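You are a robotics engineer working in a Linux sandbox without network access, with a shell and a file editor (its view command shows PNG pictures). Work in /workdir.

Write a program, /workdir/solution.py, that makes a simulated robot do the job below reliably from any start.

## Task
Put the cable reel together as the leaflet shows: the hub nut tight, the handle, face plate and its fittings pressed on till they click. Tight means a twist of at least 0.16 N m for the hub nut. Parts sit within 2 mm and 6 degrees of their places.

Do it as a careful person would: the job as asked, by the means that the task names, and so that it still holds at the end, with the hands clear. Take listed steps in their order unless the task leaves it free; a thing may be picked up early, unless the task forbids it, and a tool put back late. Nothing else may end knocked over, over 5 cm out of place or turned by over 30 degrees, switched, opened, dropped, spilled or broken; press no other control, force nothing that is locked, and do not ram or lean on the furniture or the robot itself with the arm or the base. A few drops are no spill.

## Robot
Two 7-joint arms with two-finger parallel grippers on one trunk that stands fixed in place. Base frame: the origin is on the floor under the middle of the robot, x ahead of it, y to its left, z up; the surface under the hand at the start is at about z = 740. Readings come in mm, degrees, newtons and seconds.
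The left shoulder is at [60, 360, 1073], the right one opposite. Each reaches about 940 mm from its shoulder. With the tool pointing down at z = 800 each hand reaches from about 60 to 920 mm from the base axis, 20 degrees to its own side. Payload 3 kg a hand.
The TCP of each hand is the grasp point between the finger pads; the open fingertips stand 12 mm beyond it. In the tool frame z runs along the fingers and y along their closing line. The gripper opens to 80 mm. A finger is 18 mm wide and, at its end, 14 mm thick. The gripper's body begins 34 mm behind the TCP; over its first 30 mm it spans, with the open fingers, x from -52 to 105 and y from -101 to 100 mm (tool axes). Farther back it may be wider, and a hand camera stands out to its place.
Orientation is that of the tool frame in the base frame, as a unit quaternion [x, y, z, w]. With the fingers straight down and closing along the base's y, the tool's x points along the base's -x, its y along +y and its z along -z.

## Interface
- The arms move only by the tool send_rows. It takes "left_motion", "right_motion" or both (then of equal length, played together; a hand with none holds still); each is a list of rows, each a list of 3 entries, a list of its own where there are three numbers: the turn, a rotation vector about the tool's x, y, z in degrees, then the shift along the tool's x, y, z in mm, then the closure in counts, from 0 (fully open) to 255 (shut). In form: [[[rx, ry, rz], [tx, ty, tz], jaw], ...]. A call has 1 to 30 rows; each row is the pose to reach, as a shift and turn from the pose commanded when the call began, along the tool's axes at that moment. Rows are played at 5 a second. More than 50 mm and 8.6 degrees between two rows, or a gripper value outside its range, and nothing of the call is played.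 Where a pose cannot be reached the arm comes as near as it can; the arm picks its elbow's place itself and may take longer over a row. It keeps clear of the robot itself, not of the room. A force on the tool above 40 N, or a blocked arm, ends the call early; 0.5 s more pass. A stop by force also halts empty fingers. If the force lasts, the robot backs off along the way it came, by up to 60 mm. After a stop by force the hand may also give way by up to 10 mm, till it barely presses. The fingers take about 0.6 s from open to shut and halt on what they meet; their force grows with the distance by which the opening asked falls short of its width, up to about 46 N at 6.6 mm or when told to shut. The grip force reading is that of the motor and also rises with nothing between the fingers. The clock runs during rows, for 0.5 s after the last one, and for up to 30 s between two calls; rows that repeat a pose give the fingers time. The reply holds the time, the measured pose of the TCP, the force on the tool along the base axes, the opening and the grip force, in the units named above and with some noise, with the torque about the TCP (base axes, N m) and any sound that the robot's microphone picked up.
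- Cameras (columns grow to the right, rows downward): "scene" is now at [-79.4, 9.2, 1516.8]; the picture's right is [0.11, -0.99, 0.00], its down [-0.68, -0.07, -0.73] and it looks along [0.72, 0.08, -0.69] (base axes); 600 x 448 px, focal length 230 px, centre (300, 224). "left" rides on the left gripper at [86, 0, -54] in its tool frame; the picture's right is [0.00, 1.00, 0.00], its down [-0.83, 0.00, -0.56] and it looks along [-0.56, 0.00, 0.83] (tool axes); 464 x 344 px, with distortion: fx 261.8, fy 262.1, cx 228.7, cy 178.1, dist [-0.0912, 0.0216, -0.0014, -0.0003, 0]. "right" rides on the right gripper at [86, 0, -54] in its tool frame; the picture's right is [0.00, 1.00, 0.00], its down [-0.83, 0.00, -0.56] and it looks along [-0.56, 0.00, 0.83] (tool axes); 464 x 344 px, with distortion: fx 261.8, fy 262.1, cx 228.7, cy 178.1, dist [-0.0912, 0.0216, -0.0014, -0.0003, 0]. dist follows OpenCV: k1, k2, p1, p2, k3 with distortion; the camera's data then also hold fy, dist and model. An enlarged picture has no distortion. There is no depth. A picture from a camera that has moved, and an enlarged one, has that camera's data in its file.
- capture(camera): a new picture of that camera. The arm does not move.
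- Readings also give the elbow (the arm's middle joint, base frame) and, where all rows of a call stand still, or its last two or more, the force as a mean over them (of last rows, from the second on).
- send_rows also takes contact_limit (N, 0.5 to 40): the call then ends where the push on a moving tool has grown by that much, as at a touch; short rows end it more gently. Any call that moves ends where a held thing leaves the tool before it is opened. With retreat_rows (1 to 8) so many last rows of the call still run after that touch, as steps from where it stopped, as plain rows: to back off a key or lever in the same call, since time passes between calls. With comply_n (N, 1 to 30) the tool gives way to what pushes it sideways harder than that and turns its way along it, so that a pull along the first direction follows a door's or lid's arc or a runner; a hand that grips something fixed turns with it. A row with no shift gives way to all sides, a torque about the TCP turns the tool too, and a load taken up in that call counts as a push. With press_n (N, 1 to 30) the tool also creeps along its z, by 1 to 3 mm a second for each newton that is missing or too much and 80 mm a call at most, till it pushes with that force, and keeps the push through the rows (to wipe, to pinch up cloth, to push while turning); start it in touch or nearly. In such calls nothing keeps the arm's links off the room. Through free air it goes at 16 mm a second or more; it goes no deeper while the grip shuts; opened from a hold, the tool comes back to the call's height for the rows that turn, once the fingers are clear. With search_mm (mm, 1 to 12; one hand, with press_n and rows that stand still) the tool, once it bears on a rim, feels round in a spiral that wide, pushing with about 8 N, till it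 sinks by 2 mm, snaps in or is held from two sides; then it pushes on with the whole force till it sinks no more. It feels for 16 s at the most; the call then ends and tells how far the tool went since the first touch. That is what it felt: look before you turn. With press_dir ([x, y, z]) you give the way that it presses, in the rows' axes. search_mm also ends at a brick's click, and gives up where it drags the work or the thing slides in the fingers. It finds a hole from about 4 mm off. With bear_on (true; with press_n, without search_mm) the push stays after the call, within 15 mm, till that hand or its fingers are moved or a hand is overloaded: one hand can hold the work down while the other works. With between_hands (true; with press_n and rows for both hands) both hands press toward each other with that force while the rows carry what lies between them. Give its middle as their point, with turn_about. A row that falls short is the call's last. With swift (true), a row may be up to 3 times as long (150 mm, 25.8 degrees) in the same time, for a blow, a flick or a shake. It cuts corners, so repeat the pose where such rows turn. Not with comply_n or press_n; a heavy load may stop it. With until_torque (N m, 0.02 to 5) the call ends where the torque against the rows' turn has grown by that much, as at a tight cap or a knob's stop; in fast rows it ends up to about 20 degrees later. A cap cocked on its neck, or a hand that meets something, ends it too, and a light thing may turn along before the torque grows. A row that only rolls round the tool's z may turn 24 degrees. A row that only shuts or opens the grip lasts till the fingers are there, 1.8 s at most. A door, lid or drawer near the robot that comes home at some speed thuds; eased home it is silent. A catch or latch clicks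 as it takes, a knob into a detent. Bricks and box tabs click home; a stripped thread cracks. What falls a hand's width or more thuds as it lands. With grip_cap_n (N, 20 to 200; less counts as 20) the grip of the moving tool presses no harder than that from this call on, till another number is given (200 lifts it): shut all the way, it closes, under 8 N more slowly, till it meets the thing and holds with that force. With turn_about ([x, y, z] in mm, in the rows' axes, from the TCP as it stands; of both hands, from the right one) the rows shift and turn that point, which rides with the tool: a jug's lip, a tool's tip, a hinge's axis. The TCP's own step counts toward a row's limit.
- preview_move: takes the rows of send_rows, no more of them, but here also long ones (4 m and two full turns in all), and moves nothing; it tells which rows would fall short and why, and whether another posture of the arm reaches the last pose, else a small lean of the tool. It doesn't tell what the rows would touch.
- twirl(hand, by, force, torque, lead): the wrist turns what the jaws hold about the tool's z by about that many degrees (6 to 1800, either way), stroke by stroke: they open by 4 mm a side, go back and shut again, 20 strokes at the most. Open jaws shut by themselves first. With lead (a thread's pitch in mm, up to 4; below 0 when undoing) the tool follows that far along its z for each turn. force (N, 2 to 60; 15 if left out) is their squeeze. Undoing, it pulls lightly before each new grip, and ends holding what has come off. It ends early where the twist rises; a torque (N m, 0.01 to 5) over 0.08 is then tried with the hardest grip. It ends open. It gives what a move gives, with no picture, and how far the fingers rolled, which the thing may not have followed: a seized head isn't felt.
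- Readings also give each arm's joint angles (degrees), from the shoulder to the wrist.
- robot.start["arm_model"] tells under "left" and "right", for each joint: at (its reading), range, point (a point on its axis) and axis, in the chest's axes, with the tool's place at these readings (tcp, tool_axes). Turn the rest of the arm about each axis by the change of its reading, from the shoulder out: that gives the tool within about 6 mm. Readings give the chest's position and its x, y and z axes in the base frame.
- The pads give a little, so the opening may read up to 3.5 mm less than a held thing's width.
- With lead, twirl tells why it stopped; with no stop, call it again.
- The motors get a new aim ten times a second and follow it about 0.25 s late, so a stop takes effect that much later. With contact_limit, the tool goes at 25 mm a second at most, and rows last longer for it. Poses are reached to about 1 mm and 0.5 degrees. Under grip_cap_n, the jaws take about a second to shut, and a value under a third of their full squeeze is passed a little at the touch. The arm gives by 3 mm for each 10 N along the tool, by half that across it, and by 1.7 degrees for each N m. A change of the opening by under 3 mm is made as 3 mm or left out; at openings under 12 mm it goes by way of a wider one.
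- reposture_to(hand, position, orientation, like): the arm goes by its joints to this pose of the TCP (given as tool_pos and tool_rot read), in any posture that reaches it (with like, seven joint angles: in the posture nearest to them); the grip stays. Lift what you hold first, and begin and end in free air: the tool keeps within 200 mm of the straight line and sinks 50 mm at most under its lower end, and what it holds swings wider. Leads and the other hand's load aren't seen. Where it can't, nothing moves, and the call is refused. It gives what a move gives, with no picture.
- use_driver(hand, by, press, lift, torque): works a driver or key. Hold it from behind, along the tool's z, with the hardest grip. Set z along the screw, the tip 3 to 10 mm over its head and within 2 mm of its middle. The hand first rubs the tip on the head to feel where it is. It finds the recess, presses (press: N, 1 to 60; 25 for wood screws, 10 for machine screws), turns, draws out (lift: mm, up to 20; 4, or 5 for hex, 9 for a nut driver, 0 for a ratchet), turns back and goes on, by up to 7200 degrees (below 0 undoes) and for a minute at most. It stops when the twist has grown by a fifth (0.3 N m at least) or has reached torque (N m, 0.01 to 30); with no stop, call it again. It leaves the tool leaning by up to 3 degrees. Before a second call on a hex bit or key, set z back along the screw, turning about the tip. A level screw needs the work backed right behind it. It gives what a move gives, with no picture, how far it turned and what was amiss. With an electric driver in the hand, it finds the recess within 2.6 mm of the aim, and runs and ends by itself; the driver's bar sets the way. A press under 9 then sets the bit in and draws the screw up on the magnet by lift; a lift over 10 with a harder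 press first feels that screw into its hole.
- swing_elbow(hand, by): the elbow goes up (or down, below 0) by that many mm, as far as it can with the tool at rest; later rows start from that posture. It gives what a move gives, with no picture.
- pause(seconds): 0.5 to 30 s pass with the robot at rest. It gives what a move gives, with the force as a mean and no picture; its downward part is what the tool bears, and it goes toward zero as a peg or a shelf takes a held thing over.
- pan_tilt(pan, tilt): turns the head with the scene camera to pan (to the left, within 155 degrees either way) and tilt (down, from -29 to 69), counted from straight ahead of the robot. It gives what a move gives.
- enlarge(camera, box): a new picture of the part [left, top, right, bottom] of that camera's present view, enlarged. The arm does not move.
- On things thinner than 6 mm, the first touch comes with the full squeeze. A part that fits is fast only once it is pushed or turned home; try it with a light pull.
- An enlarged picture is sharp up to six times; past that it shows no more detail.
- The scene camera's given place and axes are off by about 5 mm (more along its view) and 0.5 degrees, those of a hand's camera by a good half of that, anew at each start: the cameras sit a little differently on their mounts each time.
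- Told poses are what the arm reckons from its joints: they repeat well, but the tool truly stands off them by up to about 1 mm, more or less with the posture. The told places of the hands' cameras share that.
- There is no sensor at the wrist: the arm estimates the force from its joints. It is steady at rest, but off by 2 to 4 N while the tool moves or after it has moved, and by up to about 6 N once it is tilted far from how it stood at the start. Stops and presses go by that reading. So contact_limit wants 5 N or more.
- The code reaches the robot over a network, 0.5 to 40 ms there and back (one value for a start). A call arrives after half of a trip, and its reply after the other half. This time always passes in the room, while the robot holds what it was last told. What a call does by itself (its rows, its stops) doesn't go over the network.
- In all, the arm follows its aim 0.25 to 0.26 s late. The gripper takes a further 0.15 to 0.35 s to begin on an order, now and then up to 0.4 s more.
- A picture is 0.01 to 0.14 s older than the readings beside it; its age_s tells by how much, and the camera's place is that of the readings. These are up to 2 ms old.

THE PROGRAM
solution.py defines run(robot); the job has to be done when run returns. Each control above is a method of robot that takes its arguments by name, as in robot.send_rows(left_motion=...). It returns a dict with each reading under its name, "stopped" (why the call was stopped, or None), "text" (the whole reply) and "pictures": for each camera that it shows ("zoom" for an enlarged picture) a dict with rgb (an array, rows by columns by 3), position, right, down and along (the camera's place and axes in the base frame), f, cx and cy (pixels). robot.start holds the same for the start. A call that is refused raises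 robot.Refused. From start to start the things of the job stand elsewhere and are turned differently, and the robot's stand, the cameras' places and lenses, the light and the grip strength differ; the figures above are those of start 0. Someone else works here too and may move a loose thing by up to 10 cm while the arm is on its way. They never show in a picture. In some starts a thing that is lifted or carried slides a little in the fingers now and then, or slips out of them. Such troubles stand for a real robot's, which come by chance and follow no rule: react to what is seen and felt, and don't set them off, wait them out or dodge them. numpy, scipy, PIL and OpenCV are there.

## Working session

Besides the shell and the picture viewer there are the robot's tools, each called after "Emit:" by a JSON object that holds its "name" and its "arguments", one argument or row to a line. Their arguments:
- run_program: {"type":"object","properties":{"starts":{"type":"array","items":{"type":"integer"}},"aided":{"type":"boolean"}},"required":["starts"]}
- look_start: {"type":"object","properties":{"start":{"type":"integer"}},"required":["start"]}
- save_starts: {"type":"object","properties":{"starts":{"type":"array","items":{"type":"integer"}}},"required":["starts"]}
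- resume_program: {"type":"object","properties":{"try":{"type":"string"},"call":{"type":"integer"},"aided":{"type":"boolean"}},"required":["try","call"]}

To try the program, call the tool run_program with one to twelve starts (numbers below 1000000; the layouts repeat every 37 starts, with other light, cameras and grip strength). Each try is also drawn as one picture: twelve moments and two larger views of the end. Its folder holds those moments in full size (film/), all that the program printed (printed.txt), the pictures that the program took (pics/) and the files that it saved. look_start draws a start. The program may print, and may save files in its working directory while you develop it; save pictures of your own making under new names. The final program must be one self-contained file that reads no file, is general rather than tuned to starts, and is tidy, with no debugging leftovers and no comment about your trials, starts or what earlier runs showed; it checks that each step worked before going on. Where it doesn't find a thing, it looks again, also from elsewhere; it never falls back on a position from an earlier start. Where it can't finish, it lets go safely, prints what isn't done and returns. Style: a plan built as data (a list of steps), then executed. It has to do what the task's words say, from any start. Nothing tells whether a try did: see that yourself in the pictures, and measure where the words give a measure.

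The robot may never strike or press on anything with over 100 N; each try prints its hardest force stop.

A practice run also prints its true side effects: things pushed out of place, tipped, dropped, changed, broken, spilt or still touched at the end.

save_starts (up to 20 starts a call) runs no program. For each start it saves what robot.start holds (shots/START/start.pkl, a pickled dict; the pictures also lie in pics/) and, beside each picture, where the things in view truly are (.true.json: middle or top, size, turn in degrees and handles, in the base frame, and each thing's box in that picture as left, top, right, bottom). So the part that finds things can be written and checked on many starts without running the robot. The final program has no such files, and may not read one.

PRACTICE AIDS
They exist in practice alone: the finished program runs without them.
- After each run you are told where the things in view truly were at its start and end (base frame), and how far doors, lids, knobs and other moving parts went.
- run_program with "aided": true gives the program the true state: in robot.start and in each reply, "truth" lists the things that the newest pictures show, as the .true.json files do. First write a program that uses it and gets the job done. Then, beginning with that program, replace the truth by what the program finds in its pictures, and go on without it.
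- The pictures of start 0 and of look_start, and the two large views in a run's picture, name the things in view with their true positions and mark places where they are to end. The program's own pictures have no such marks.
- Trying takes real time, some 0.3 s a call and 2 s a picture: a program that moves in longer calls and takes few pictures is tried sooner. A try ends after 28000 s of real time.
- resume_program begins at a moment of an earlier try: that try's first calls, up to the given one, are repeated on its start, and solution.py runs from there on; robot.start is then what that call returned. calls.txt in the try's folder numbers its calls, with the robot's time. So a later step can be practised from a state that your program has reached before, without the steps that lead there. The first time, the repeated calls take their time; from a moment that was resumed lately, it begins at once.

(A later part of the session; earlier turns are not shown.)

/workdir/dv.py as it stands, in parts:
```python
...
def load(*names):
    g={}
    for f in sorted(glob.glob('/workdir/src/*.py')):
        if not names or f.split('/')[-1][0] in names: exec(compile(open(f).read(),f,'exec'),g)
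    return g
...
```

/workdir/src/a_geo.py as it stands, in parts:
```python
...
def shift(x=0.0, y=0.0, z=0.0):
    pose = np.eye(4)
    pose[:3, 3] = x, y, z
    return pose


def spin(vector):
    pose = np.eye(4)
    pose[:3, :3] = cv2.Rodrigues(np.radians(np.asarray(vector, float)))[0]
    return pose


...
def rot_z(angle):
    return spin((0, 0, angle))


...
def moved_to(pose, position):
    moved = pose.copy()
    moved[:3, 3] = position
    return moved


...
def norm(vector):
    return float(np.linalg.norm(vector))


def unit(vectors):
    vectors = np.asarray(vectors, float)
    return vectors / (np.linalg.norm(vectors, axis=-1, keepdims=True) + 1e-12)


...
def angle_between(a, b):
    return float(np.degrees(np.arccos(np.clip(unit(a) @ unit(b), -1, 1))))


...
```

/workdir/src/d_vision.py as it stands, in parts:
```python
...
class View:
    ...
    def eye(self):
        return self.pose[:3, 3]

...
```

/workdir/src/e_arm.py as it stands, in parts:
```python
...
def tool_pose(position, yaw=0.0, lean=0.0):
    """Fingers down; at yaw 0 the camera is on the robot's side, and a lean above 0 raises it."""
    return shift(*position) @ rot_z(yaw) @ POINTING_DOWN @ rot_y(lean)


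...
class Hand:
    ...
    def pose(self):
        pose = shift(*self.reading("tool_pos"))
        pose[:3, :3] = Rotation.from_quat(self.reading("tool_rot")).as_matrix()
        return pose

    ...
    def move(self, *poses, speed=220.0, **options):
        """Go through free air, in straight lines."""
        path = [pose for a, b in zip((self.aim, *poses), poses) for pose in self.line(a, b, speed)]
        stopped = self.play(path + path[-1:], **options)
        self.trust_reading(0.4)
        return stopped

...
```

```bash
cd /workdir && cat src/a_geo.py src/b_shapes.py src/c_parts.py
```

```text
import itertools
from dataclasses import dataclass, field

import cv2
import numpy as np
from scipy.spatial.transform import Rotation


# ---------------------------------------------------------------- poses (4 x 4 matrices, mm and degrees)

UP = np.array([0.0, 0.0, 1.0])


def shift(x=0.0, y=0.0, z=0.0):
    pose = np.eye(4)
    pose[:3, 3] = x, y, z
    return pose


def spin(vector):
    pose = np.eye(4)
    pose[:3, :3] = cv2.Rodrigues(np.radians(np.asarray(vector, float)))[0]
    return pose


def rot_x(angle):
    return spin((angle, 0, 0))


def rot_y(angle):
    return spin((0, angle, 0))


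def rot_z(angle):
    return spin((0, 0, angle))


def inverse(pose):
    back = np.eye(4)
    back[:3, :3] = pose[:3, :3].T
    back[:3, 3] = -pose[:3, :3].T @ pose[:3, 3]
    return back


def place(pose, points):
    return np.asarray(points, float) @ pose[:3, :3].T + pose[:3, 3]


def moved_to(pose, position):
    moved = pose.copy()
    moved[:3, 3] = position
    return moved


def turn_between(a, b):
    """Rotation vector, in the outer frame, that turns pose a into pose b."""
    return Rotation.from_matrix(b[:3, :3] @ a[:3, :3].T).as_rotvec(degrees=True)


def nudged(pose, step, pivot):
    """The pose shifted by step[:3] and turned by step[3:] about a pivot, all in the outer frame."""
    return shift(*(pivot + step[:3])) @ spin(step[3:]) @ shift(*-pivot) @ pose


def norm(vector):
    return float(np.linalg.norm(vector))


def unit(vectors):
    vectors = np.asarray(vectors, float)
    return vectors / (np.linalg.norm(vectors, axis=-1, keepdims=True) + 1e-12)


def wrap(angle, period=360.0):
    return (angle + period / 2) % period - period / 2


def heading(vector):
    return float(np.degrees(np.arctan2(vector[1], vector[0])))


def compass(angle):
    return np.array([np.cos(np.radians(angle)), np.sin(np.radians(angle)), 0.0])


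def angle_between(a, b):
    return float(np.degrees(np.arccos(np.clip(unit(a) @ unit(b), -1, 1))))


def swung(a, b):
    """The least turn that takes direction a to direction b."""
    axis = np.cross(a, b)
    return spin(unit(axis if norm(axis) > 1e-9 else np.cross(a, (0.6, 0.7, 0.3))) * angle_between(a, b))


def tilt_of(pose):
    return angle_between(pose[:3, 2], UP)


def levelled(pose):
    return moved_to(swung(pose[:3, 2], UP) @ pose, pose[:3, 3])


# ---------------------------------------------------------------- solids

def half_planes(corners):
    """Outward normals and offsets of the sides of a convex, counter-clockwise polygon."""
    sides = unit(np.roll(corners, -1, 0) - corners)
    normals = np.c_[sides[:, 1], -sides[:, 0]]
    return normals, (normals * corners).sum(1)


def along(a, b, step):
    """Evenly spread points between a and b, each with the line's direction."""
    count = int(norm(b - a) / step + 0.937)
    share = (np.arange(count)[:, None] + 0.5) / max(count, 1)
    return np.c_[a + share * (b - a), np.tile(unit(b - a), (count, 1))]


class Prism:
    """A convex outline in x and y, drawn out from z0 to z1."""

    def __init__(self, corners, z0, z1, cut=False):
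        self.corners, self.z0, self.z1, self.cut = np.array(corners, float), z0, z1, cut
        self.normals, self.offsets = half_planes(self.corners)

    def depth(self, points):
        sideways = (self.offsets[:, None] - self.normals @ points[:, :2].T).min(0)
        return np.minimum(sideways, np.minimum(points[:, 2] - self.z0, self.z1 - points[:, 2]))

    def edges(self, step):
        low, high = (np.c_[self.corners, np.full(len(self.corners), z)] for z in (self.z0, self.z1))
        ends = [*zip(low, np.roll(low, 1, 0)), *zip(high, np.roll(high, 1, 0)), *zip(low, high)]
        return np.vstack([along(a, b, step) for a, b in ends])

    def contours(self, eye, step):
        return np.zeros((0, 6))


class Lathe:
    """A convex profile in radius and height, turned about an upright axis."""

    def __init__(self, profile, centre=(0, 0), cut=False):
        self.profile, self.centre, self.cut = np.array(profile, float), np.array(centre, float), cut
        normals, offsets = half_planes(self.profile)
        off_axis = (self.profile[:, 0] + np.roll(self.profile[:, 0], -1)) > 0
        self.normals, self.offsets = normals[off_axis], offsets[off_axis]
        self.sides = list(zip(self.profile[off_axis], np.roll(self.profile, -1, 0)[off_axis]))

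    def depth(self, points):
        radius = np.hypot(points[:, 0] - self.centre[0], points[:, 1] - self.centre[1])
        return (self.offsets[:, None] - self.normals @ np.stack([radius, points[:, 2]])).min(0)

    def edges(self, step):
        rings = []
        for radius, z in self.profile[self.profile[:, 0] > 0]:
            turn = np.linspace(0, 2 * np.pi, max(16, int(2 * np.pi * radius / step)), endpoint=False)
            cos, sin, zero = np.cos(turn), np.sin(turn), np.zeros_like(turn)
            rings.append(np.c_[self.centre[0] + radius * cos, self.centre[1] + radius * sin, zero + z, -sin, cos, zero])
        return np.vstack(rings)

    def contours(self, eye, step):
        """The lines at which the curved sides turn away from the eye."""
        lines, towards = [np.zeros((0, 6))], eye[:2] - self.centre
        for (a, b), (radial, axial), offset in zip(self.sides, self.normals, self.offsets):
            cosine = (offset - axial * eye[2]) / (radial * norm(towards) + 1e-9)
            if abs(radial) > 0.1 and abs(cosine) < 0.98 and not self.cut:
                for sign in (-1, 1):
                    out = compass(heading(towards) + sign * np.degrees(np.arccos(cosine)))
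                    lines.append(along(*(np.r_[self.centre, z] + r * out for r, z in (a, b)), step))
        return np.vstack(lines)


class Posed:
    """A piece set at another pose."""

    def __init__(self, piece, pose):
        self.piece, self.pose, self.back, self.cut = piece, pose, inverse(pose), piece.cut

    def depth(self, points):
        return self.piece.depth(place(self.back, points))

    def moved(self, lines):
        return np.c_[place(self.pose, lines[:, :3]), lines[:, 3:] @ self.pose[:3, :3].T]

    def edges(self, step):
        return self.moved(self.piece.edges(step))

    def contours(self, eye, step):
        return self.moved(self.piece.contours(place(self.back, eye), step))


def block(x0, x1, y0, y1, z0, z1, cut=False):
    (x0, x1), (y0, y1) = sorted((x0, x1)), sorted((y0, y1))
    return Prism([(x0, y0), (x1, y0), (x1, y1), (x0, y1)], z0, z1, cut)


def square(x, y, side, z0, z1, cut=False):
    return block(x - side / 2, x + side / 2, y - side / 2, y + side / 2, z0, z1, cut)


def tube(inner, outer, z0, z1, centre=(0, 0), cut=False):
    return Lathe([(inner, z0), (outer, z0), (outer, z1), (inner, z1)], centre, cut)


def stud(radius, z0, z1, bevel, centre=(0, 0)):
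    return Lathe([(0, z0), (radius, z0), (radius, z1 - bevel), (radius - bevel, z1), (0, z1)], centre)


class Solid:
    """Pieces added or cut away in turn, with points along the creases that a camera can see."""

    def __init__(self, pieces, step):
        self.pieces, self.step = pieces, step
        edges = np.vstack([piece.edges(step) for piece in pieces])
        across = unit(np.cross(edges[:, 3:], (0.31, 0.53, 0.79)))
        other = np.cross(edges[:, 3:], across)
        filled = np.mean([self.depth(edges[:, :3] + 0.2 * (np.cos(a) * across + np.sin(a) * other)) > 0
                          for a in np.linspace(0.01, 6.29, 32, endpoint=False)], 0)
        self.is_crease = (abs(filled - 0.5) > 0.05) & (abs(filled - 0.5) < 0.45)
        self.creases = edges[self.is_crease]
        self.low, self.high = self.creases[:, :3].min(0), self.creases[:, :3].max(0)
        self.middle = (self.low + self.high) / 2
        self.radius = np.linalg.norm(self.creases[:, :3] - self.middle, axis=1).max()

    def depth(self, points):
        """About how far inside the points lie; below zero outside."""
        depth = np.full(len(points), -1e3)
        for piece in self.pieces:
            depth = np.minimum(depth, -piece.depth(points)) if piece.cut else np.maximum(depth, piece.depth(points))
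        return depth

    def outline(self, eye):
        contours = np.vstack([piece.contours(eye, self.step) for piece in self.pieces])
        return np.vstack([self.creases, contours[abs(self.depth(contours[:, :3])) < 0.05]])

    def hides(self, points, eye, margin=-0.03):
        """Which points have some of this solid between them and the eye."""
        rays = unit(eye - points) + 1e-9
        a, b = (self.low - 1 - points) / rays, (self.high + 1 - points) / rays
        enter, leave = np.maximum(np.minimum(a, b).max(1), 0.5), np.maximum(a, b).min(1)
        leave = np.minimum(leave, np.linalg.norm(eye - points, axis=1))
        hidden, live = np.zeros(len(points), bool), np.flatnonzero(enter < leave)
        for _ in range(60):
            if not len(live):
                break
            gap = -self.depth(points[live] + enter[live, None] * rays[live]) - margin
            hidden[live[gap < 0]] = True
            enter[live] += np.maximum(gap, 0.5)
            live = live[(gap >= 0) & (enter[live] < leave[live])]
        return hidden


# ---------------------------------------------------------------- the shapes of the parts and of the hand

SIDES = (-1, 1)
PEG_PINS = [73.5 * compass(angle)[:2] for angle in (90, 210, 330)]
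CAP_PIN, LENS_PIN = (-50.3, 22.1), (50.3, 22.1)


def ring(inner, outer, height, inner_bevel, outer_bevel):
    a, b = inner_bevel, outer_bevel
    return Lathe([(inner + a, 0), (outer - b, 0), (outer, b), (outer, height - b),
                  (outer - b, height), (inner + a, height), (inner, height - a), (inner, a)])


def blind_hole(depth):
    return [tube(0, 3.4, 0.6, depth, cut=True), Lathe([(0, 0), (4, 0), (3.4, 0.6), (0, 0.6)], cut=True)]


SHELL = Solid([tube(89, 94, 8, 52), block(80, 96, -14, 14, 8, 52, cut=True), tube(0, 94, 0, 8),
               stud(7, 8, 31, 0.8), stud(4, 31, 45.2, 1)]
              + [block(86, 94, s * 14, s * 20, 8, 51.5) for s in SIDES]
              + [block(s * 36.2, s * 53.7, -112.8, -73, 0, 15.8) for s in SIDES]
              + [square(s * 45, -105, 6, 15.8, 30.8) for s in SIDES], 2.0)
HANDLE = Solid([block(-52.4, 52.4, -25, -9.3, 0, 16.2)]
               + [block(s * 37, s * 53, -9.3, 24.4, 0, 17) for s in SIDES]
               + [square(s * 45, 17.4, 6.9, 0, 17, cut=True) for s in SIDES], 1.5)
GUIDE = Solid([block(-8.5, 8.5, -19, 19, 0, 42)]
              + [block(-4.45, 4.45, s * 13.55, s * 19, 0, 42, cut=True) for s in SIDES], 1.5)
WASHER = Solid([ring(7.4, 18, 8, 1, 0.5)], 1.5)
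DRUM = Solid([tube(7.4, 77.7, 0, 4), tube(54, 58, 4, 36.2), tube(7.4, 13.8, 4, 8.2)], 2.5)
NUT = Solid([ring(4.2, 15.3, 14, 0.8, 0.5)], 1.2)
PLATE = Solid([tube(0, 94, 6, 16), tube(84, 88, 0, 6), square(0, 0, 58.5, 16, 24), square(0, 0, 51.6, 6, 24, cut=True),
               block(-22.3, 22.3, -62.4, -42, 16, 16.3)]
              + [stud(3, 16, 25.1, 0.5, pin) for pin in PEG_PINS]
              + [stud(2.9, 16, 23, 0.5, pin) for pin in (CAP_PIN, LENS_PIN)], 2.0)
SOCKET = Solid([square(0, 0, 58.9, 16, 23.3), square(0, 0, 50, 0, 16), block(-2.55, 2.55, 6.5, 15.7, 16, 23.3, cut=True)]
               + [block(s * 7.35, s * 15, -13.8, -8.6, 16, 23.3, cut=True) for s in SIDES], 1.5)
CAP = Solid([stud(8, 0, 11, 1.2), *blind_hole(8)], 0.8)
PEG = Solid([stud(7, 0, 24, 1.2), *blind_hole(12)], 0.8)

PAD_CENTRE, FINGERTIP = 3.3, 12.0       # along the tool's z
CAMERA_MOUNT = shift(86.3, 0, -54.3) @ rot_y(-34.2) @ rot_z(90)


def finger_pads(gap):
    """The two grooved pads and their backs, in the tool's frame."""
    outline = [(-8.75, -5.4), (8.75, -5.4), (8.75, 9.6), (5.45, FINGERTIP), (-5.45, FINGERTIP), (-8.75, 9.6)]
    groove = [(-2.23, 0), (2.23, 0), (0, 1.57)]
    pieces = []
    for face in (rot_z(angle) @ shift(0, gap / 2, 0) for angle in (0, 180)):
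        pieces += [Posed(Prism(outline, -9.5, 0), face @ rot_x(90)),
                   Posed(Prism(groove, -5.4, FINGERTIP, cut=True), face),
                   Posed(Prism(groove, -8.75, 8.75, cut=True), face @ shift(z=3.4) @ rot_y(90))]
    return pieces


def finger_bodies(gap, start=0.0):
    """Each finger's end, from a given depth behind its face, and its flared shank."""
    outline = [(-8.75, -5.4), (8.75, -5.4), (8.75, 9.6), (5.45, FINGERTIP), (-5.45, FINGERTIP), (-8.75, 9.6)]
    shank = [(8, -5.4), (19, -28), (19, -36), (27, -36), (27, -26), (16.5, -5.4)]
    pieces = []
    for face in (rot_z(angle) @ shift(0, gap / 2, 0) for angle in (0, 180)):
        pieces += [Posed(Prism(outline, -14.4, -start), face @ rot_x(90)),
                   Posed(Prism(shank[:1] + shank[2:], -9.5, 9.5), face @ rot_z(90) @ rot_x(90))]
    return pieces
```

```bash
cd /workdir && cat src/d_vision.py src/e_arm.py
```

```text
# ---------------------------------------------------------------- fitting solids to pictures

class View:
    """An undistorted picture, its camera's pose and the known things that stand in its way."""

    def __init__(self, picture, pose, blockers=()):
        self.rgb, self.pose, self.blockers = picture["rgb"], pose, list(blockers)
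        self.f, self.centre = picture["f"], np.array([picture["cx"], picture["cy"]]) - 0.5
        self.size = np.array(self.rgb.shape[1::-1])
        self.smooth = cv2.GaussianBlur(self.rgb.astype(np.float32), (0, 0), 0.9)
        grey = self.smooth.mean(2)
        self.grain = float(np.percentile(abs(grey[:, 2:] - grey[:, :-2])[::3, ::3], 40)) + 0.05

    @property
    def eye(self):
        return self.pose[:3, 3]

    def project(self, points):
        local = (np.asarray(points, float) - self.eye) @ self.pose[:3, :3]
        depth = np.maximum(local[..., 2], 1.0)
        return self.centre + self.f * local[..., :2] / depth[..., None], depth

    def ray(self, pixels):
        flat = (np.asarray(pixels, float) - self.centre) / self.f
        return np.concatenate([flat, np.ones(flat.shape[:-1] + (1,))], -1) @ self.pose[:3, :3].T

    def on_level(self, pixels, z):
        rays = self.ray(pixels)
        return self.eye + rays * ((z - self.eye[2]) / np.minimum(rays[..., 2:], -1e-3))

    def sample(self, pixels, image=None):
        pixels = pixels.astype(np.float32)
        return cv2.remap(self.smooth if image is None else image, pixels[..., 0], pixels[..., 1],
                         cv2.INTER_LINEAR, borderMode=cv2.BORDER_REPLICATE)

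    def sees(self, points):
        pixels, _ = self.project(points)
        seen = ((pixels > 4) & (pixels < self.size - 5)).all(1)
        for solid, pose in self.blockers:
            back = inverse(pose)
            seen[seen] = ~solid.hides(place(back, points[seen]), place(back, self.eye), margin=0.4)
        return seen

    def outline(self, solid, pose):
        """The solid's visible edge points in its own frame, their pixels and the normals there."""
        eye = place(inverse(pose), self.eye)
        edges = solid.outline(eye)
        edges = edges[self.sees(place(pose, edges[:, :3]))]
        edges = edges[~solid.hides(edges[:, :3], eye)]
        pixels, depth = self.project(place(pose, edges[:, :3]))
        tangents = self.project(place(pose, edges[:, :3] + 0.1 * edges[:, 3:]))[0] - pixels
        long = np.linalg.norm(tangents, axis=1) > 0.02 * self.f / depth
        return edges[long, :3], pixels[long], unit(tangents[long]) @ np.array([[0.0, 1], [-1, 0]])

    def edges_near(self, pixels, normals, reach):
        """Offsets along the normals, and strengths from 0 to 1, of the picture's edges within reach."""
        steps = np.arange(-reach - 4, reach + 5)
        tangents = normals @ np.array([[0.0, -1], [1, 0]])
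        grid = pixels[:, None] + steps[:, None] * normals[:, None]
        colour = np.mean([self.sample(grid + k * tangents[:, None]) for k in (-3, -1.5, 0, 1.5, 3)], 0)
        change = colour[:, 2:] - colour[:, :-2]
        light = change.mean(2)
        slope = np.sqrt(light ** 2 + 0.5 * change.var(2))
        before, here, after = slope[:, 2:-4], slope[:, 3:-3], slope[:, 4:-2]
        rise = here - 0.8 * np.minimum(slope[:, :-6], slope[:, 6:])
        clear = rise / (2.5 * self.grain + 0.008 * colour[:, 4:-4].mean(2))
        strength = np.where((here >= before) & (here > after), np.clip(clear, 0, 1e3) ** 2, 0)
        offsets = steps[4:-4] + 0.5 * (before - after) / np.minimum(before - 2 * here + after, -1e-6)
        return np.clip(offsets, -reach - 1, reach + 1), np.clip((strength - 0.5) / (strength + 2.5), 0, 1)


@dataclass
class Fit:
    pose: np.ndarray
    score: float = 0.0      # share of the expected edge points that lie on an edge of the picture
    points: int = 0


def fit(solid, pose, views, slack, reach, anchor=None):
    """Move the solid until its edges lie on the pictures' edges.

    slack: how far it may lie from the anchor (three shifts, three turns); reach: first search width in mm.
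    """
    anchor = pose if anchor is None else anchor
    stiffness = 1 / np.asarray(slack, float) ** 2
    scales = [view.f / view.project(place(pose, solid.middle))[1] for view in views]
    result = Fit(pose)
    for share in (1.0, 0.45, 0.2, 0.0):
        found = []
        for view, scale in zip(views, scales):
            points, pixels, normals = view.outline(solid, pose)
            if len(points):
                width = max(share * reach * scale, 2.0)
                offsets, strength = view.edges_near(pixels, normals, int(width) + 1)
                found.append((view, points, normals, (pixels * normals).sum(1)[:, None] + offsets, strength, width))
        if not found:
            return result
        for narrowing in (0.6, 0.5, 0.4, 0.33, 0.27):
            pivot, hits = place(pose, solid.middle), []
            away = np.r_[pivot - place(anchor, solid.middle), turn_between(anchor, pose)]
            matrix, pull = np.diag(stiffness), -stiffness * away
            for view, points, normals, lines, strength, width in found:
                world = place(pose, points)
                pixels, depth = view.project(world)
                gaps, spread = lines - (pixels * normals).sum(1)[:, None], max(narrowing * width, 0.9)
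                liking = strength * np.exp(-0.5 * (gaps / spread) ** 2)
                total = liking.sum(1)
                gap, weight = (liking * gaps).sum(1) / (total + 1e-9), total / (total + 0.15) * 0.3 / spread ** 2
                outward = ((pixels - view.centre) * normals).sum(1, keepdims=True)
                by_shift = np.c_[view.f * normals, -outward] / depth[:, None] @ view.pose[:3, :3].T
                rows = np.c_[by_shift, np.radians(np.cross(world - pivot, by_shift))]
                matrix, pull = matrix + rows.T * weight @ rows, pull + rows.T @ (weight * gap)
                hits.append((strength * np.exp(-0.5 * (gaps / 1.2) ** 2)).max(1))
            pose = nudged(pose, 1.3 * np.linalg.solve(matrix, pull), pivot)
        hits = np.concatenate(hits)
        result = Fit(pose, float(hits.mean()), len(hits))
    return result


# ---------------------------------------------------------------- the arms

POINTING_DOWN = rot_y(180)
UPPER_ARM, FOREARM, FOREARM_BEND, WRIST_OFFSET, WRIST_TO_TOOL = 326.6, 392.8, 12.1, 88.0, 207.0
ROLL_RANGE = (-192.0, 102.0)    # of the last joint, clear of its ends


def tool_pose(position, yaw=0.0, lean=0.0):
    """Fingers down; at yaw 0 the camera is on the robot's side, and a lean above 0 raises it."""
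    return shift(*position) @ rot_z(yaw) @ POINTING_DOWN @ rot_y(lean)


def split_turn(pose):
    """A tool's orientation as its swing away from pointing down and its yaw."""
    swing = swung(-UP, pose[:3, 2])
    return turn_between(np.eye(4), swing), heading(-(swing.T @ pose)[:3, 0])


class Hand:
    """One arm with its gripper and camera."""

    def __init__(self, link, side):
        self.link, self.side, self.sign = link, side, 1 if side == "left" else -1
        model = link.robot.start["arm_model"][side]
        self.shoulder = np.array(link.robot.start["chest position"], float) + model["point"][0]
        self.mount, self.aim, self.jaw, self.load = CAMERA_MOUNT, self.pose, 0, None

    def reading(self, name):
        return np.array(self.link.readings[f"{self.side}_{name}"], float)

    @property
    def pose(self):
        pose = shift(*self.reading("tool_pos"))
        pose[:3, :3] = Rotation.from_quat(self.reading("tool_rot")).as_matrix()
        return pose

    @property
    def gap(self):
        return float(self.reading("finger_gap"))

    @property
    def force(self):
        return self.reading("force")

    def posture(self, poses):
        """Stretch (mm), forearm twist, wrist bend and roll with the elbow up, for an array of tool poses."""
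        fingers, flange = poses[:, :3, 2], poses[:, :3, 3] - WRIST_TO_TOOL * poses[:, :3, 2] - self.shoulder
        offset = unit(flange * (1, 1, 0))
        for _ in range(6):
            wrist = flange - WRIST_OFFSET * offset
            stretch, ahead = np.linalg.norm(wrist, axis=1), unit(wrist * (1, 1, 0))
            corner = (stretch ** 2 + FOREARM ** 2 - UPPER_ARM ** 2) / (2 * stretch * FOREARM)
            pitch = np.arcsin(wrist[:, 2] / stretch) - np.arccos(np.clip(corner, -1, 1)) - np.radians(FOREARM_BEND)
            forearm = ahead * np.cos(pitch)[:, None] + UP * np.sin(pitch)[:, None]
            hinge = unit(np.cross(forearm, fingers))
            offset = np.cross(fingers, hinge)
        twist = np.degrees(np.arccos(np.clip((hinge * np.cross(UP, ahead)).sum(1), -1, 1)))
        bend = np.degrees(np.arccos(np.clip((forearm * fingers).sum(1), -1, 1)))
        roll = np.degrees(np.arctan2((offset * poses[:, :3, 1]).sum(1), -(offset * poses[:, :3, 0]).sum(1)))
        return stretch, twist, bend, wrap(-self.sign * roll + 45) - 45

    def strain(self, poses):
        """How awkward each tool pose is for this arm: 0 at ease, infinite out of reach."""
        stretch, twist, bend, roll = self.posture(poses)
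        spare_roll = np.minimum(roll - ROLL_RANGE[0], ROLL_RANGE[1] - roll)
        cost = ((np.maximum(stretch - 660, 0) / 25) ** 2 + (np.maximum(30 - bend, 0) / 10) ** 2
                + (np.maximum(twist - 70, 0) / 25) ** 2 + (np.maximum(25 - spare_roll, 0) / 20) ** 2
                + 0.3 * (roll / 180) ** 2)
        fine = (stretch > 235) & (stretch < 708) & (bend > 12) & (bend < 150) & (twist < 115) & (spare_roll > 0)
        return np.where(fine, cost, np.inf)

    def line(self, start, end, speed):
        """Poses a row apart from start to end, turning the way that the wrist allows."""
        (swing_a, yaw_a), (swing_b, yaw_b) = split_turn(start), split_turn(end)
        roll_a, roll_b = self.sign * self.posture(np.array([start, end]))[3]
        sweep = wrap(heading(end[:3, 3] - self.shoulder) - heading(start[:3, 3] - self.shoulder))
        turn = roll_b - roll_a + sweep + wrap(yaw_b - yaw_a - (roll_b - roll_a + sweep))
        count = int(max(norm(end[:3, 3] - start[:3, 3]) / (speed / 5), (abs(turn) + norm(swing_b - swing_a)) / 7.5)) + 1
        shares = np.arange(1, count + 1) / count
        if count > 1:
            shares = np.r_[0.35 / count, shares[:-1], 1 - 0.35 / count, 1]
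        return [shift(*(start[:3, 3] + s * (end[:3, 3] - start[:3, 3]))) @ spin(swing_a + s * (swing_b - swing_a))
                @ rot_z(yaw_a + s * turn) @ POINTING_DOWN for s in shares]

    def play(self, poses, **options):
        """Send the tool through the poses; returns why it stopped early, if it did."""
        for first in range(0, len(poses), 20):
            back = inverse(self.aim)
            steps = [back @ pose for pose in poses[first:first + 20]]
            rows = [[turn_between(np.eye(4), step).tolist(), step[:3, 3].tolist(), self.jaw] for step in steps]
            reply = self.link.call("send_rows", **{f"{self.side}_motion": rows}, **options)
            self.aim = self.aim @ steps[-1]
            if reply["stopped"] or "press_n" in options:
                self.aim = self.pose
            if reply["stopped"]:
                return reply["stopped"]
        return None

    def trust_reading(self, share):
        """Rows count from the commanded pose, which is never told: keep its estimate near the measured one."""
        error = np.r_[self.pose[:3, 3] - self.aim[:3, 3], turn_between(self.aim, self.pose)]
        far = norm(error[:3]) > 1.5 or norm(error[3:]) > 0.8
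        self.aim = nudged(self.aim, error * (1.0 if far else share), self.aim[:3, 3])

    def move(self, *poses, speed=220.0, **options):
        """Go through free air, in straight lines."""
        path = [pose for a, b in zip((self.aim, *poses), poses) for pose in self.line(a, b, speed)]
        stopped = self.play(path + path[-1:], **options)
        self.trust_reading(0.4)
        return stopped

    def settle(self, pose, point=(0, 0, 0), tolerance=0.2, tries=6):
        """Bring a point of the tool to within the tolerance, sideways, of where the pose has it."""
        for _ in range(tries):
            error = place(pose, point) - place(self.pose, point)
            if norm(error[:2]) < tolerance and abs(error[2]) < 0.6 and norm(turn_between(self.pose, pose)) < 0.35:
                return
            self.trust_reading(0.6)
            self.move(pose, speed=40)

    def open_to(self, gap):
        self.jaw = int(np.clip(round(255 * (1 - gap / 80)), 0, 255))
        return self.play([self.aim] * 3)

    def rest(self):
        self.link.call("pause", seconds=0.5)


class Link:
    """The line to the robot, with the newest readings and the sounds heard."""

    def __init__(self, robot):
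        self.robot, self.readings, self.sounds = robot, robot.start, []

    def call(self, name, **arguments):
        reply = getattr(self.robot, name)(**arguments)
        if "t" in reply:
            self.readings = reply
        return reply

    def enlarge(self, camera, directions):
        """An enlarged picture that holds the given directions (in the camera's frame)."""
        lens = self.robot.start["pictures"][camera]
        size = np.array(lens["rgb"].shape[1::-1], float)
        flat = np.clip(directions[:, :2] / np.maximum(directions[:, 2:], 1.0), -1.4, 1.4)
        squared = (flat ** 2).sum(1, keepdims=True)
        k1, k2 = lens.get("dist", (0, 0))[:2]
        pixels = np.clip((lens["cx"], lens["cy"]) + lens["f"] * flat * (1 + k1 * squared + k2 * squared ** 2), 0, size)
        extent = size * np.clip((np.ptp(pixels, axis=0) / size).max(), 1 / 6, 1)
        corner = np.clip((pixels.min(0) + pixels.max(0) - extent) / 2, 0, size - extent)
        box = np.minimum(np.r_[corner, corner + extent], np.tile(size, 2))
        return self.call("enlarge", camera=camera, box=box.tolist())["pictures"]["zoom"]
```

```bash
cd /workdir && cat exp/common.py exp/e1.py build.py dv.py mont.py
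```

```text
np.set_printoptions(suppress=True,linewidth=200,precision=2)
from PIL import Image
import pickle
def campose(d):
    P=np.eye(4); M=np.c_[d['right'],d['down'],d['along']]; U,_,Vt=np.linalg.svd(M); P[:3,:3]=U@Vt; P[:3,3]=d['position']; return P
def drawv(view,items,name,gamma=0.55):
    im=(255*(view.rgb/255.)**gamma).astype('uint8')
    for solid,pose in items:
        pts,px,n=view.outline(solid,pose)
        if not len(px): continue
        o,s=view.edges_near(px,n,3); hit=(s*np.exp(-0.5*(o/1.2)**2)).max(1)
        for p,h in zip(px,hit): cv2.circle(im,(int(p[0]*16),int(p[1]*16)),10,(0,255,0) if h>0.4 else (255,0,255),-1,cv2.LINE_AA,4)
    Image.fromarray(im).save(name+'.png')
def shot(h,pts,pad=4,blockers=()):
    h.rest(); cam=h.pose@h.mount; loc=place(inverse(cam),pts); loc=np.vstack([loc+(pad,pad,0),loc-(pad,pad,0)])
    p=h.link.enlarge(h.side,loc); v=View(p,cam,[(Solid(finger_bodies(h.gap),20),h.pose),*blockers]); v.told=campose(p); return v
def calib(h):
    S=Solid(finger_pads(h.gap),0.7); P=h.pose; h.rest(); vs=[]
    back=Solid(finger_bodies(h.gap,9.9),20)
    for s in SIDES:
        pts=S.creases[S.creases[:,1]*s>0,:3]; loc=place(inverse(CAMERA_MOUNT),pts)
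        p=h.link.enlarge(h.side,np.vstack([loc+(7,7,0),loc-(7,7,0)])); vs.append(View(p,CAMERA_MOUNT))
    fs=[fit(S,shift(*(CAMERA_MOUNT[:3,:3]@(x,y,0))),vs,[3,3,3,.3,.3,.3],2.5,anchor=np.eye(4)) for x in(-4,0,4) for y in (-4,0,4)]
    f=max(fs,key=lambda f:f.score); f=fit(S,f.pose,vs,[3,3,3,.3,.3,.3],.5,anchor=np.eye(4))
    h.mount=inverse(f.pose)@CAMERA_MOUNT; c=inverse(CAMERA_MOUNT)@h.mount
    print('calib',h.side,c[:3,3],turn_between(np.eye(4),c),f.score)
def run(robot):
    link=Link(robot); L=Hand(link,'left'); R=Hand(link,'right')
    L.move(tool_pose((420,480,1050))); R.move(tool_pose((480,-200,1000),0,20)); calib(L); calib(R)
    R.move(tool_pose((430,-34,800),20)); P=shift(430,-34,749.5)@rot_z(-90); rng=np.random.default_rng(0); A=[];B=[]
    for k in range(14):
        T=tool_pose(np.array([430,-34,800])+rng.uniform(-3,3,3),20); R.move(T,speed=40); e0=R.pose[:3,3]-T[:3,3]
        v=shot(R,place(P,SOCKET.creases[:,:3])); f=fit(SOCKET,P,[v],[5,5,5,1,1,1],1.5); P=f.pose
        if k==0: M=inverse(v.told)@v.pose
        top=place(f.pose,(0,0,23)); A.append(top); B.append(place(v.told@M@inverse(v.pose),top))
        print(e0,R.pose[:3,3]-T[:3,3],turn_between(T,R.pose),A[-1],B[-1],round(f.score,2))
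    print('std tool',np.std(A,0),'std cam',np.std(B,0))
    print('posture',R.posture(R.pose[None]),R.reading('joint angles'))
    for k in range(6):
        T=tool_pose(np.array([430,-34,800])+rng.uniform(-8,8,3),20); t=link.readings['t']; R.move(T,speed=40); R.settle(T); e=R.pose[:3,3]-T[:3,3]
        t=link.readings['t']-t; R.play([shift(z=-z)@R.aim for z in (1,2,3)]); print('settle',round(t,1),e,R.pose[:3,3]-T[:3,3])
    R.move(tool_pose((450,-250,950))); R.open_to(20)
    for lean,yaw,p in ((0,0,(450,-240)),(-30,90,(440,-190)),(-45,90,(440,-190)),(45,-90,(440,-190)),(60,-90,(440,-190))):
        R.move(tool_pose((*p,900),yaw,lean)); z0={0:772,-30:790,-45:815,45:790,60:800}[lean]
        R.move(tool_pose((*p,z0),yaw,lean)); print('posture',np.ravel(R.posture(R.pose[None])),R.reading('joint angles'),R.force)
        s=R.play([tool_pose((*p,z0-k*1.5),yaw,lean) for k in range(1,30)],contact_limit=6)
        print(lean,s,R.pose[:3,3],R.force,R.reading('moment')); print(link.readings['text'][-300:] if lean==0 else '')
        R.move(tool_pose((*p,900),yaw,lean))
"""build.py [extra files...]: concatenate src (letters in env SRC) and extras into solution.py"""
import glob,sys,os
L=os.environ.get('SRC')
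s=''.join(open(f).read() for f in sorted(glob.glob('/workdir/src/*.py')) if not L or os.path.basename(f)[0] in L)
for f in sys.argv[1:]: s+='\n\n'+open(f).read()
compile(s,'solution.py','exec'); open('/workdir/solution.py','w').write(s); print(len(s.splitlines()),'lines')
"""dev helpers: load the sources, load saved pictures, draw overlays"""
import glob,json,sys,numpy as np,cv2
from PIL import Image
def load(*names):
    g={}
    for f in sorted(glob.glob('/workdir/src/*.py')):
        if not names or f.split('/')[-1][0] in names: exec(compile(open(f).read(),f,'exec'),g)
    return g
def pic(path):
    d=json.load(open(path+'.json')); d={k:(np.array(v) if isinstance(v,list) else v) for k,v in d.items()}
    d['rgb']=np.array(Image.open(path+'.png').convert('RGB')); return d
def back(d,u,v,z):
    r=d['along']+d['right']*(u-d['cx'])/d['f']+d['down']*(v-d['cy'])/d['f']
    return d['position']+r*(z-d['position'][2])/r[2]
def ortho(d,c,z,half,yaw=0,n=700,gamma=0.6,grid=10):
    a=np.radians(yaw); s=np.linspace(-half,half,n); X,Y=np.meshgrid(s,-s)
    P=np.stack([c[0]+X*np.cos(a)-Y*np.sin(a),c[1]+X*np.sin(a)+Y*np.cos(a),X*0+z],-1)-d['position']
    zz=P@d['along']; u=d['cx']+d['f']*(P@d['right'])/zz; v=d['cy']+d['f']*(P@d['down'])/zz
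    im=cv2.remap(d['rgb'],u.astype('f4'),v.astype('f4'),cv2.INTER_CUBIC); im=(255*(im/255.)**gamma).astype('uint8')
    for g in np.arange(-(half//grid)*grid,half,grid):
        k=int(round((g+half)/(2*half)*(n-1)))
        im[k,::4]=(0,255,0); im[::4,k]=(0,255,0); cv2.putText(im,str(int(g)),(k,10),0,0.35,(255,255,0)); cv2.putText(im,str(int(-g)),(0,k),0,0.35,(255,255,0))
    return im
def grid(ims,cols,out='/workdir/w/m.png'):
    h=max(i.shape[0] for i in ims);w=max(i.shape[1] for i in ims);M=np.zeros((-(-len(ims)//cols)*h,cols*w,3),'uint8')
    for k,i in enumerate(ims): M[k//cols*h:k//cols*h+i.shape[0],k%cols*w:k%cols*w+i.shape[1]]=i
    Image.fromarray(M).save(out)
def campose(d):
    P=np.eye(4); M=np.c_[d['right'],d['down'],d['along']]; U,_,Vt=np.linalg.svd(M); P[:3,:3]=U@Vt; P[:3,3]=d['position']; return P
def draw(view,items,gamma=0.55,scale=1.0):
    im=(255*(view.rgb/255.)**gamma).astype('uint8')
    if scale!=1: im=cv2.resize(im,None,fx=scale,fy=scale,interpolation=cv2.INTER_CUBIC)
    for solid,pose in items:
        pts,px,n=view.outline(solid,pose)
        if not len(px): continue
        o,s=view.edges_near(px,n,3); hit=(s*np.exp(-0.5*(o/1.2)**2)).max(1)
        for p,h in zip(px,hit):
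            q=((p+0.5)*scale-0.5)*16
            cv2.circle(im,(int(q[0]),int(q[1])),10,(0,255,0) if h>0.4 else (255,0,255),-1,cv2.LINE_AA,4)
    return im
import sys,numpy as np
from PIL import Image,ImageDraw
def mont(out,cols,files,scale=1.0,gamma=1.0):
    ims=[Image.open(f).convert('RGB') for f in files]
    ims=[i.resize((int(i.width*scale),int(i.height*scale)),Image.LANCZOS) for i in ims]
    w=max(i.width for i in ims);h=max(i.height for i in ims);rows=-(-len(ims)//cols)
    M=Image.new('RGB',(w*cols,h*rows))
    for k,i in enumerate(ims):
        if gamma!=1: i=Image.fromarray((255*(np.array(i)/255.)**gamma).astype('uint8'))
        ImageDraw.Draw(i).text((3,3),files[k].split('/')[-1],fill=(255,255,0)); M.paste(i,(k%cols*w,k//cols*h))
    M.save(out)
if __name__=='__main__':
    a=sys.argv[1:]
    mont('w/m.png',int(a[0]),a[3:],float(a[1]),float(a[2]))
```

View /workdir/start0/pics/000_scene.png

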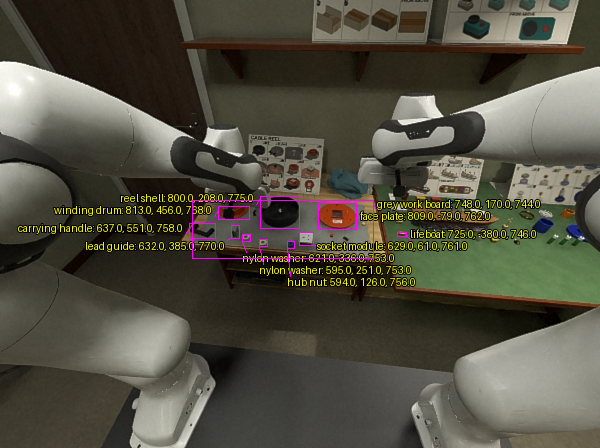

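```bash
cd /workdir && ls runs/004_start11 runs/005_start11 runs/008_start11 shots/11 shots/11/pics && python -c "
import json
d=json.load(open('shots/11/pics/000_scene.true.json'))
print(json.dumps(d)[:5000])
"
```

```text
runs/004_start11:
Lfin.json
Lfin.png
Lp1.json
Lp1.png
Lp10.json
Lp10.png
Lp2.json
Lp2.png
Lp7.json
Lp7.png
Lp8.json
Lp8.png
Lp9.json
Lp9.png
Ltop.json
Ltop.png
calls.txt
drum0.json
drum0.png
drum1.json
drum1.png
film
film.png
guide0.json
guide0.png
guide1.json
guide1.png
guide2.json
guide2.png
guide3.json
guide3.png
guide4.json
guide4.png
handle0.json
handle0.png
handle1.json
handle1.png
handle2.json
handle2.png
handle3.json
handle3.png
pics
printed.txt
solution.py
washer0.json
washer0.png
washer1.json
washer1.png

runs/005_start11:
axle0.json
axle0.png
axle1.json
axle1.png
calls.txt
cap0.json
cap0.png
cap1.json
cap1.png
drum0.json
drum0.png
drum1.json
drum1.png
film
film.png
lens0.json
lens0.png
lens1.json
lens1.png
lug0.json
lug0.png
lug1.json
lug1.png
lug2.json
lug2.png
nut0.json
nut0.png
nut1.json
nut1.png
nut2.json
nut2.png
peg0.json
peg0.png
peg1.json
peg1.png
peg2.json
peg2.png
peg3.json
peg3.png
pegb0.json
pegb0.png
pegb1.json
pegb1.png
pegb2.json
pegb2.png
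pegb3.json
pegb3.png
pics
plate0.json
plate0.png
plate1.json
plate1.png
plate2.json
plate2.png
printed.txt
shell0.json
shell0.png
shell1.json
shell1.png
shell2.json
shell2.png
shell3.json
shell3.png
slot0.json
slot0.png
slot1.json
slot1.png
slot2.json
slot2.png
socket0.json
socket0.png
socket1.json
socket1.png
socket2.json
socket2.png
solution.py
washer0.json
washer0.png
washer1.json
washer1.png

runs/008_start11:
calls.txt
film
film.png
pics
printed.txt
solution.py

shots/11:
pics
start.pkl

shots/11/pics:
000_left.json
000_left.png
000_left.true.json
000_right.json
000_right.png
000_right.true.json
000_scene.json
000_scene.png
000_scene.true.json
{"time_s": 0.0, "things": [{"name": "reel shell", "centre": [616.0, 31.0, 775.0], "size": [188.0, 207.0, 53.0], "yaw": -81.0, "tilt": 0, "foot_top_z": [749.0, 802.0], "box": [272, 187, 318, 233]}, {"name": "lead guide", "centre": [416.0, 223.0, 770.0], "size": [17.0, 38.0, 43.0], "yaw": 126.0, "tilt": 0, "foot_top_z": [749.0, 792.0], "box": [236, 240, 247, 255]}, {"name": "nylon washer", "centre": [407.0, 165.0, 753.0], "size": [36.0, 36.0, 8.0], "yaw": 158.0, "tilt": 0, "foot_top_z": [749.0, 757.0], "box": [252, 248, 263, 257]}, {"name": "nylon washer", "centre": [415.0, 100.0, 753.0], "size": [36.0, 36.0, 8.0], "yaw": -90.0, "tilt": 0, "foot_top_z": [749.0, 757.0], "box": [270, 246, 280, 256]}, {"name": "winding drum", "centre": [660.0, 262.0, 768.0], "size": [156.0, 156.0, 38.0], "yaw": 66.0, "tilt": 0, "foot_top_z": [749.0, 786.0], "box": [225, 189, 261, 218]}, {"name": "carrying handle", "centre": [445.0, 363.0, 758.0], "size": [106.0, 50.0, 18.0], "yaw": 28.0, "tilt": 0, "foot_top_z": [749.0, 767.0], "box": [196, 230, 217, 257]}, {"name": "hub nut", "centre": [364.0, -6.0, 753.0], "size": [32.0, 30.0, 15.0], "yaw": 78.0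, "tilt": 44, "foot_top_z": [735.0, 772.0], "box": [299, 259, 308, 268]}, {"name": "face plate", "centre": [653.0, -207.0, 762.0], "size": [188.0, 188.0, 27.0], "yaw": -87.0, "tilt": 0, "foot_top_z": [749.0, 776.0], "box": [329, 189, 373, 222]}, {"name": "socket module", "centre": [430.0, -34.0, 761.0], "size": [59.0, 59.0, 25.0], "yaw": -90.0, "tilt": 0, "foot_top_z": [749.0, 774.0], "box": [303, 239, 320, 254]}, {"name": "reset cap", "centre": [516.0, -130.0, 754.0], "size": [16.0, 16.0, 11.0], "yaw": 53.0, "tilt": 0, "foot_top_z": [749.0, 760.0]}, {"name": "pilot lens", "centre": [527.0, -251.0, 754.0], "size": [16.0, 16.0, 11.0], "yaw": -156.0, "tilt": 0, "foot_top_z": [749.0, 760.0]}, {"name": "winding peg", "centre": [597.0, -356.0, 756.0], "size": [14.0, 14.0, 24.0], "yaw": -9.0, "tilt": 90, "foot_top_z": [749.0, 763.0]}, {"name": "grey work board", "centre": [550.0, 20.0, 744.0], "size": [800.0, 360.0, 9.0], "yaw": -90.0, "tilt": 0, "foot_top_z": [740.0, 749.0], "box": [187, 193, 407, 265]}, {"name": "lifeboat", "centre": [525.0, -530.0, 746.0], "size": [36.0, 13.0, 13.0], "yaw": -90.0, "tilt": 0, "foot_top_z": [740.0, 753.0], "box": [429, 229, 440, 233]}, {"name": "reel leaflet", "centre": [916.0, 68.0, 873.0], "size": [420.0, 193.0, 265.0], "yaw": -92.0, "tilt": 0, "foot_top_z": [740.0, 1005.0], "box": [244, 114, 337, 184]}, {"name": "cabin block", "centre": [625.0, -535.0, 747.0], "size": [30.0, 46.0, 15.0], "yaw": -90.0, "tilt": 0, "foot_top_z": [740.0, 755.0], "box": [422, 208, 434, 218]}]}
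```

```bash
cd /workdir && python mont.py 4 0.8 0.6 runs/005_start11/{nut0,nut1,peg0,peg2,pegb0,cap0,lens0,socket0,plate0,shell0,drum0,washer0}.png && python mont.py 4 0.8 0.6 runs/005_start11/{nut0,nut1,peg0,peg2,pegb0,cap0,lens0,socket0,plate0,shell0,drum0,washer0}.png && echo ok
```

```text
ok
```

View /workdir/w/m.png

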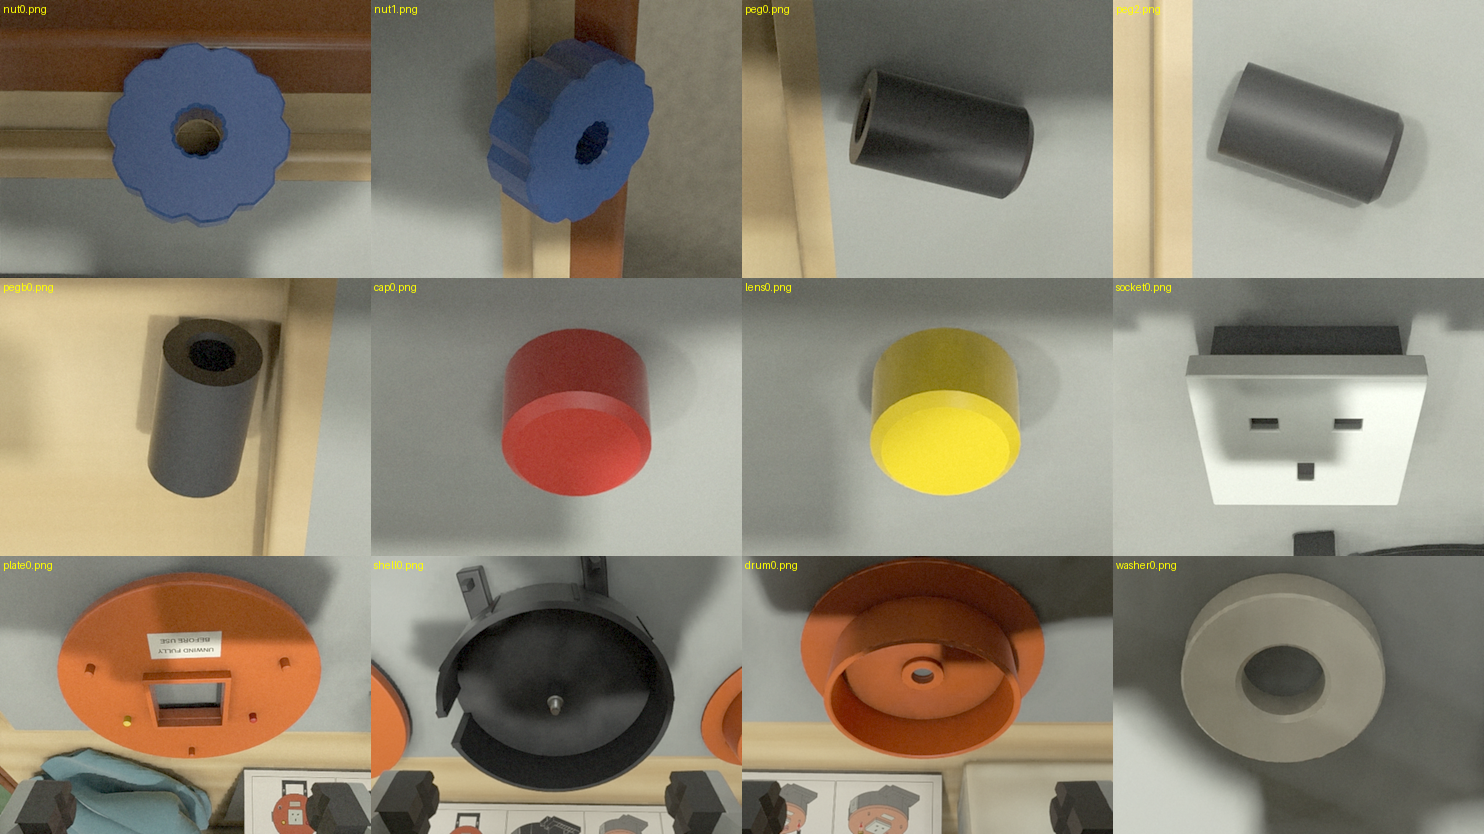

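```bash
cd /workdir && python - <<'E'
import re
s=open('src/e_arm.py').read()
s=s.replace("""            self.aim = self.aim @ steps[-1]
""","""            self.aim = trued(poses[first + len(steps) - 1])
""")
open('src/e_arm.py','w').write(s)
s=open('src/a_geo.py').read()
s=s.replace('''def turn_between(a, b):''','''def trued(pose):
    """The pose without the rounding errors of many products."""
    return moved_to(spin(turn_between(np.eye(4), pose)), pose[:3, 3])


def turn_between(a, b):''')
s=s.replace('''def angle_between(a, b):
    return float(np.degrees(np.arccos(np.clip(unit(a) @ unit(b), -1, 1))))''','''def angle_between(a, b):
    return float(np.degrees(np.arctan2(norm(np.cross(a, b)), np.dot(a, b))))''')
s=s.replace('''    return spin(unit(axis if norm(axis) > 1e-9 else np.cross(a, (0.6, 0.7, 0.3))) * angle_between(a, b))''','''    return spin(unit(axis if norm(axis) > 1e-7 else np.cross(a, (0.6, 0.7, 0.3))) * angle_between(a, b))''')
open('src/a_geo.py','w').write(s)
s=open('exp/e1.py').read()
s=s.replace("R.move(tool_pose((430,-34,800),20)); P=shift(430,-34,749.5)@rot_z(-90)","R.move(tool_pose((516,-130,800),20)); P=shift(516,-130,749.5)@rot_z(-90)").replace("np.array([430,-34,800])","np.array([516,-130,775])").replace("SOCKET","CAP").replace("(0,0,23)","(0,0,11)").replace("[5,5,5,1,1,1],1.5","[5,5,.01,.01,.01,.01],2.5")
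open('exp/e1.py','w').write(s)
E
python build.py exp/common.py exp/e1.py
```

```text
647 lines
```

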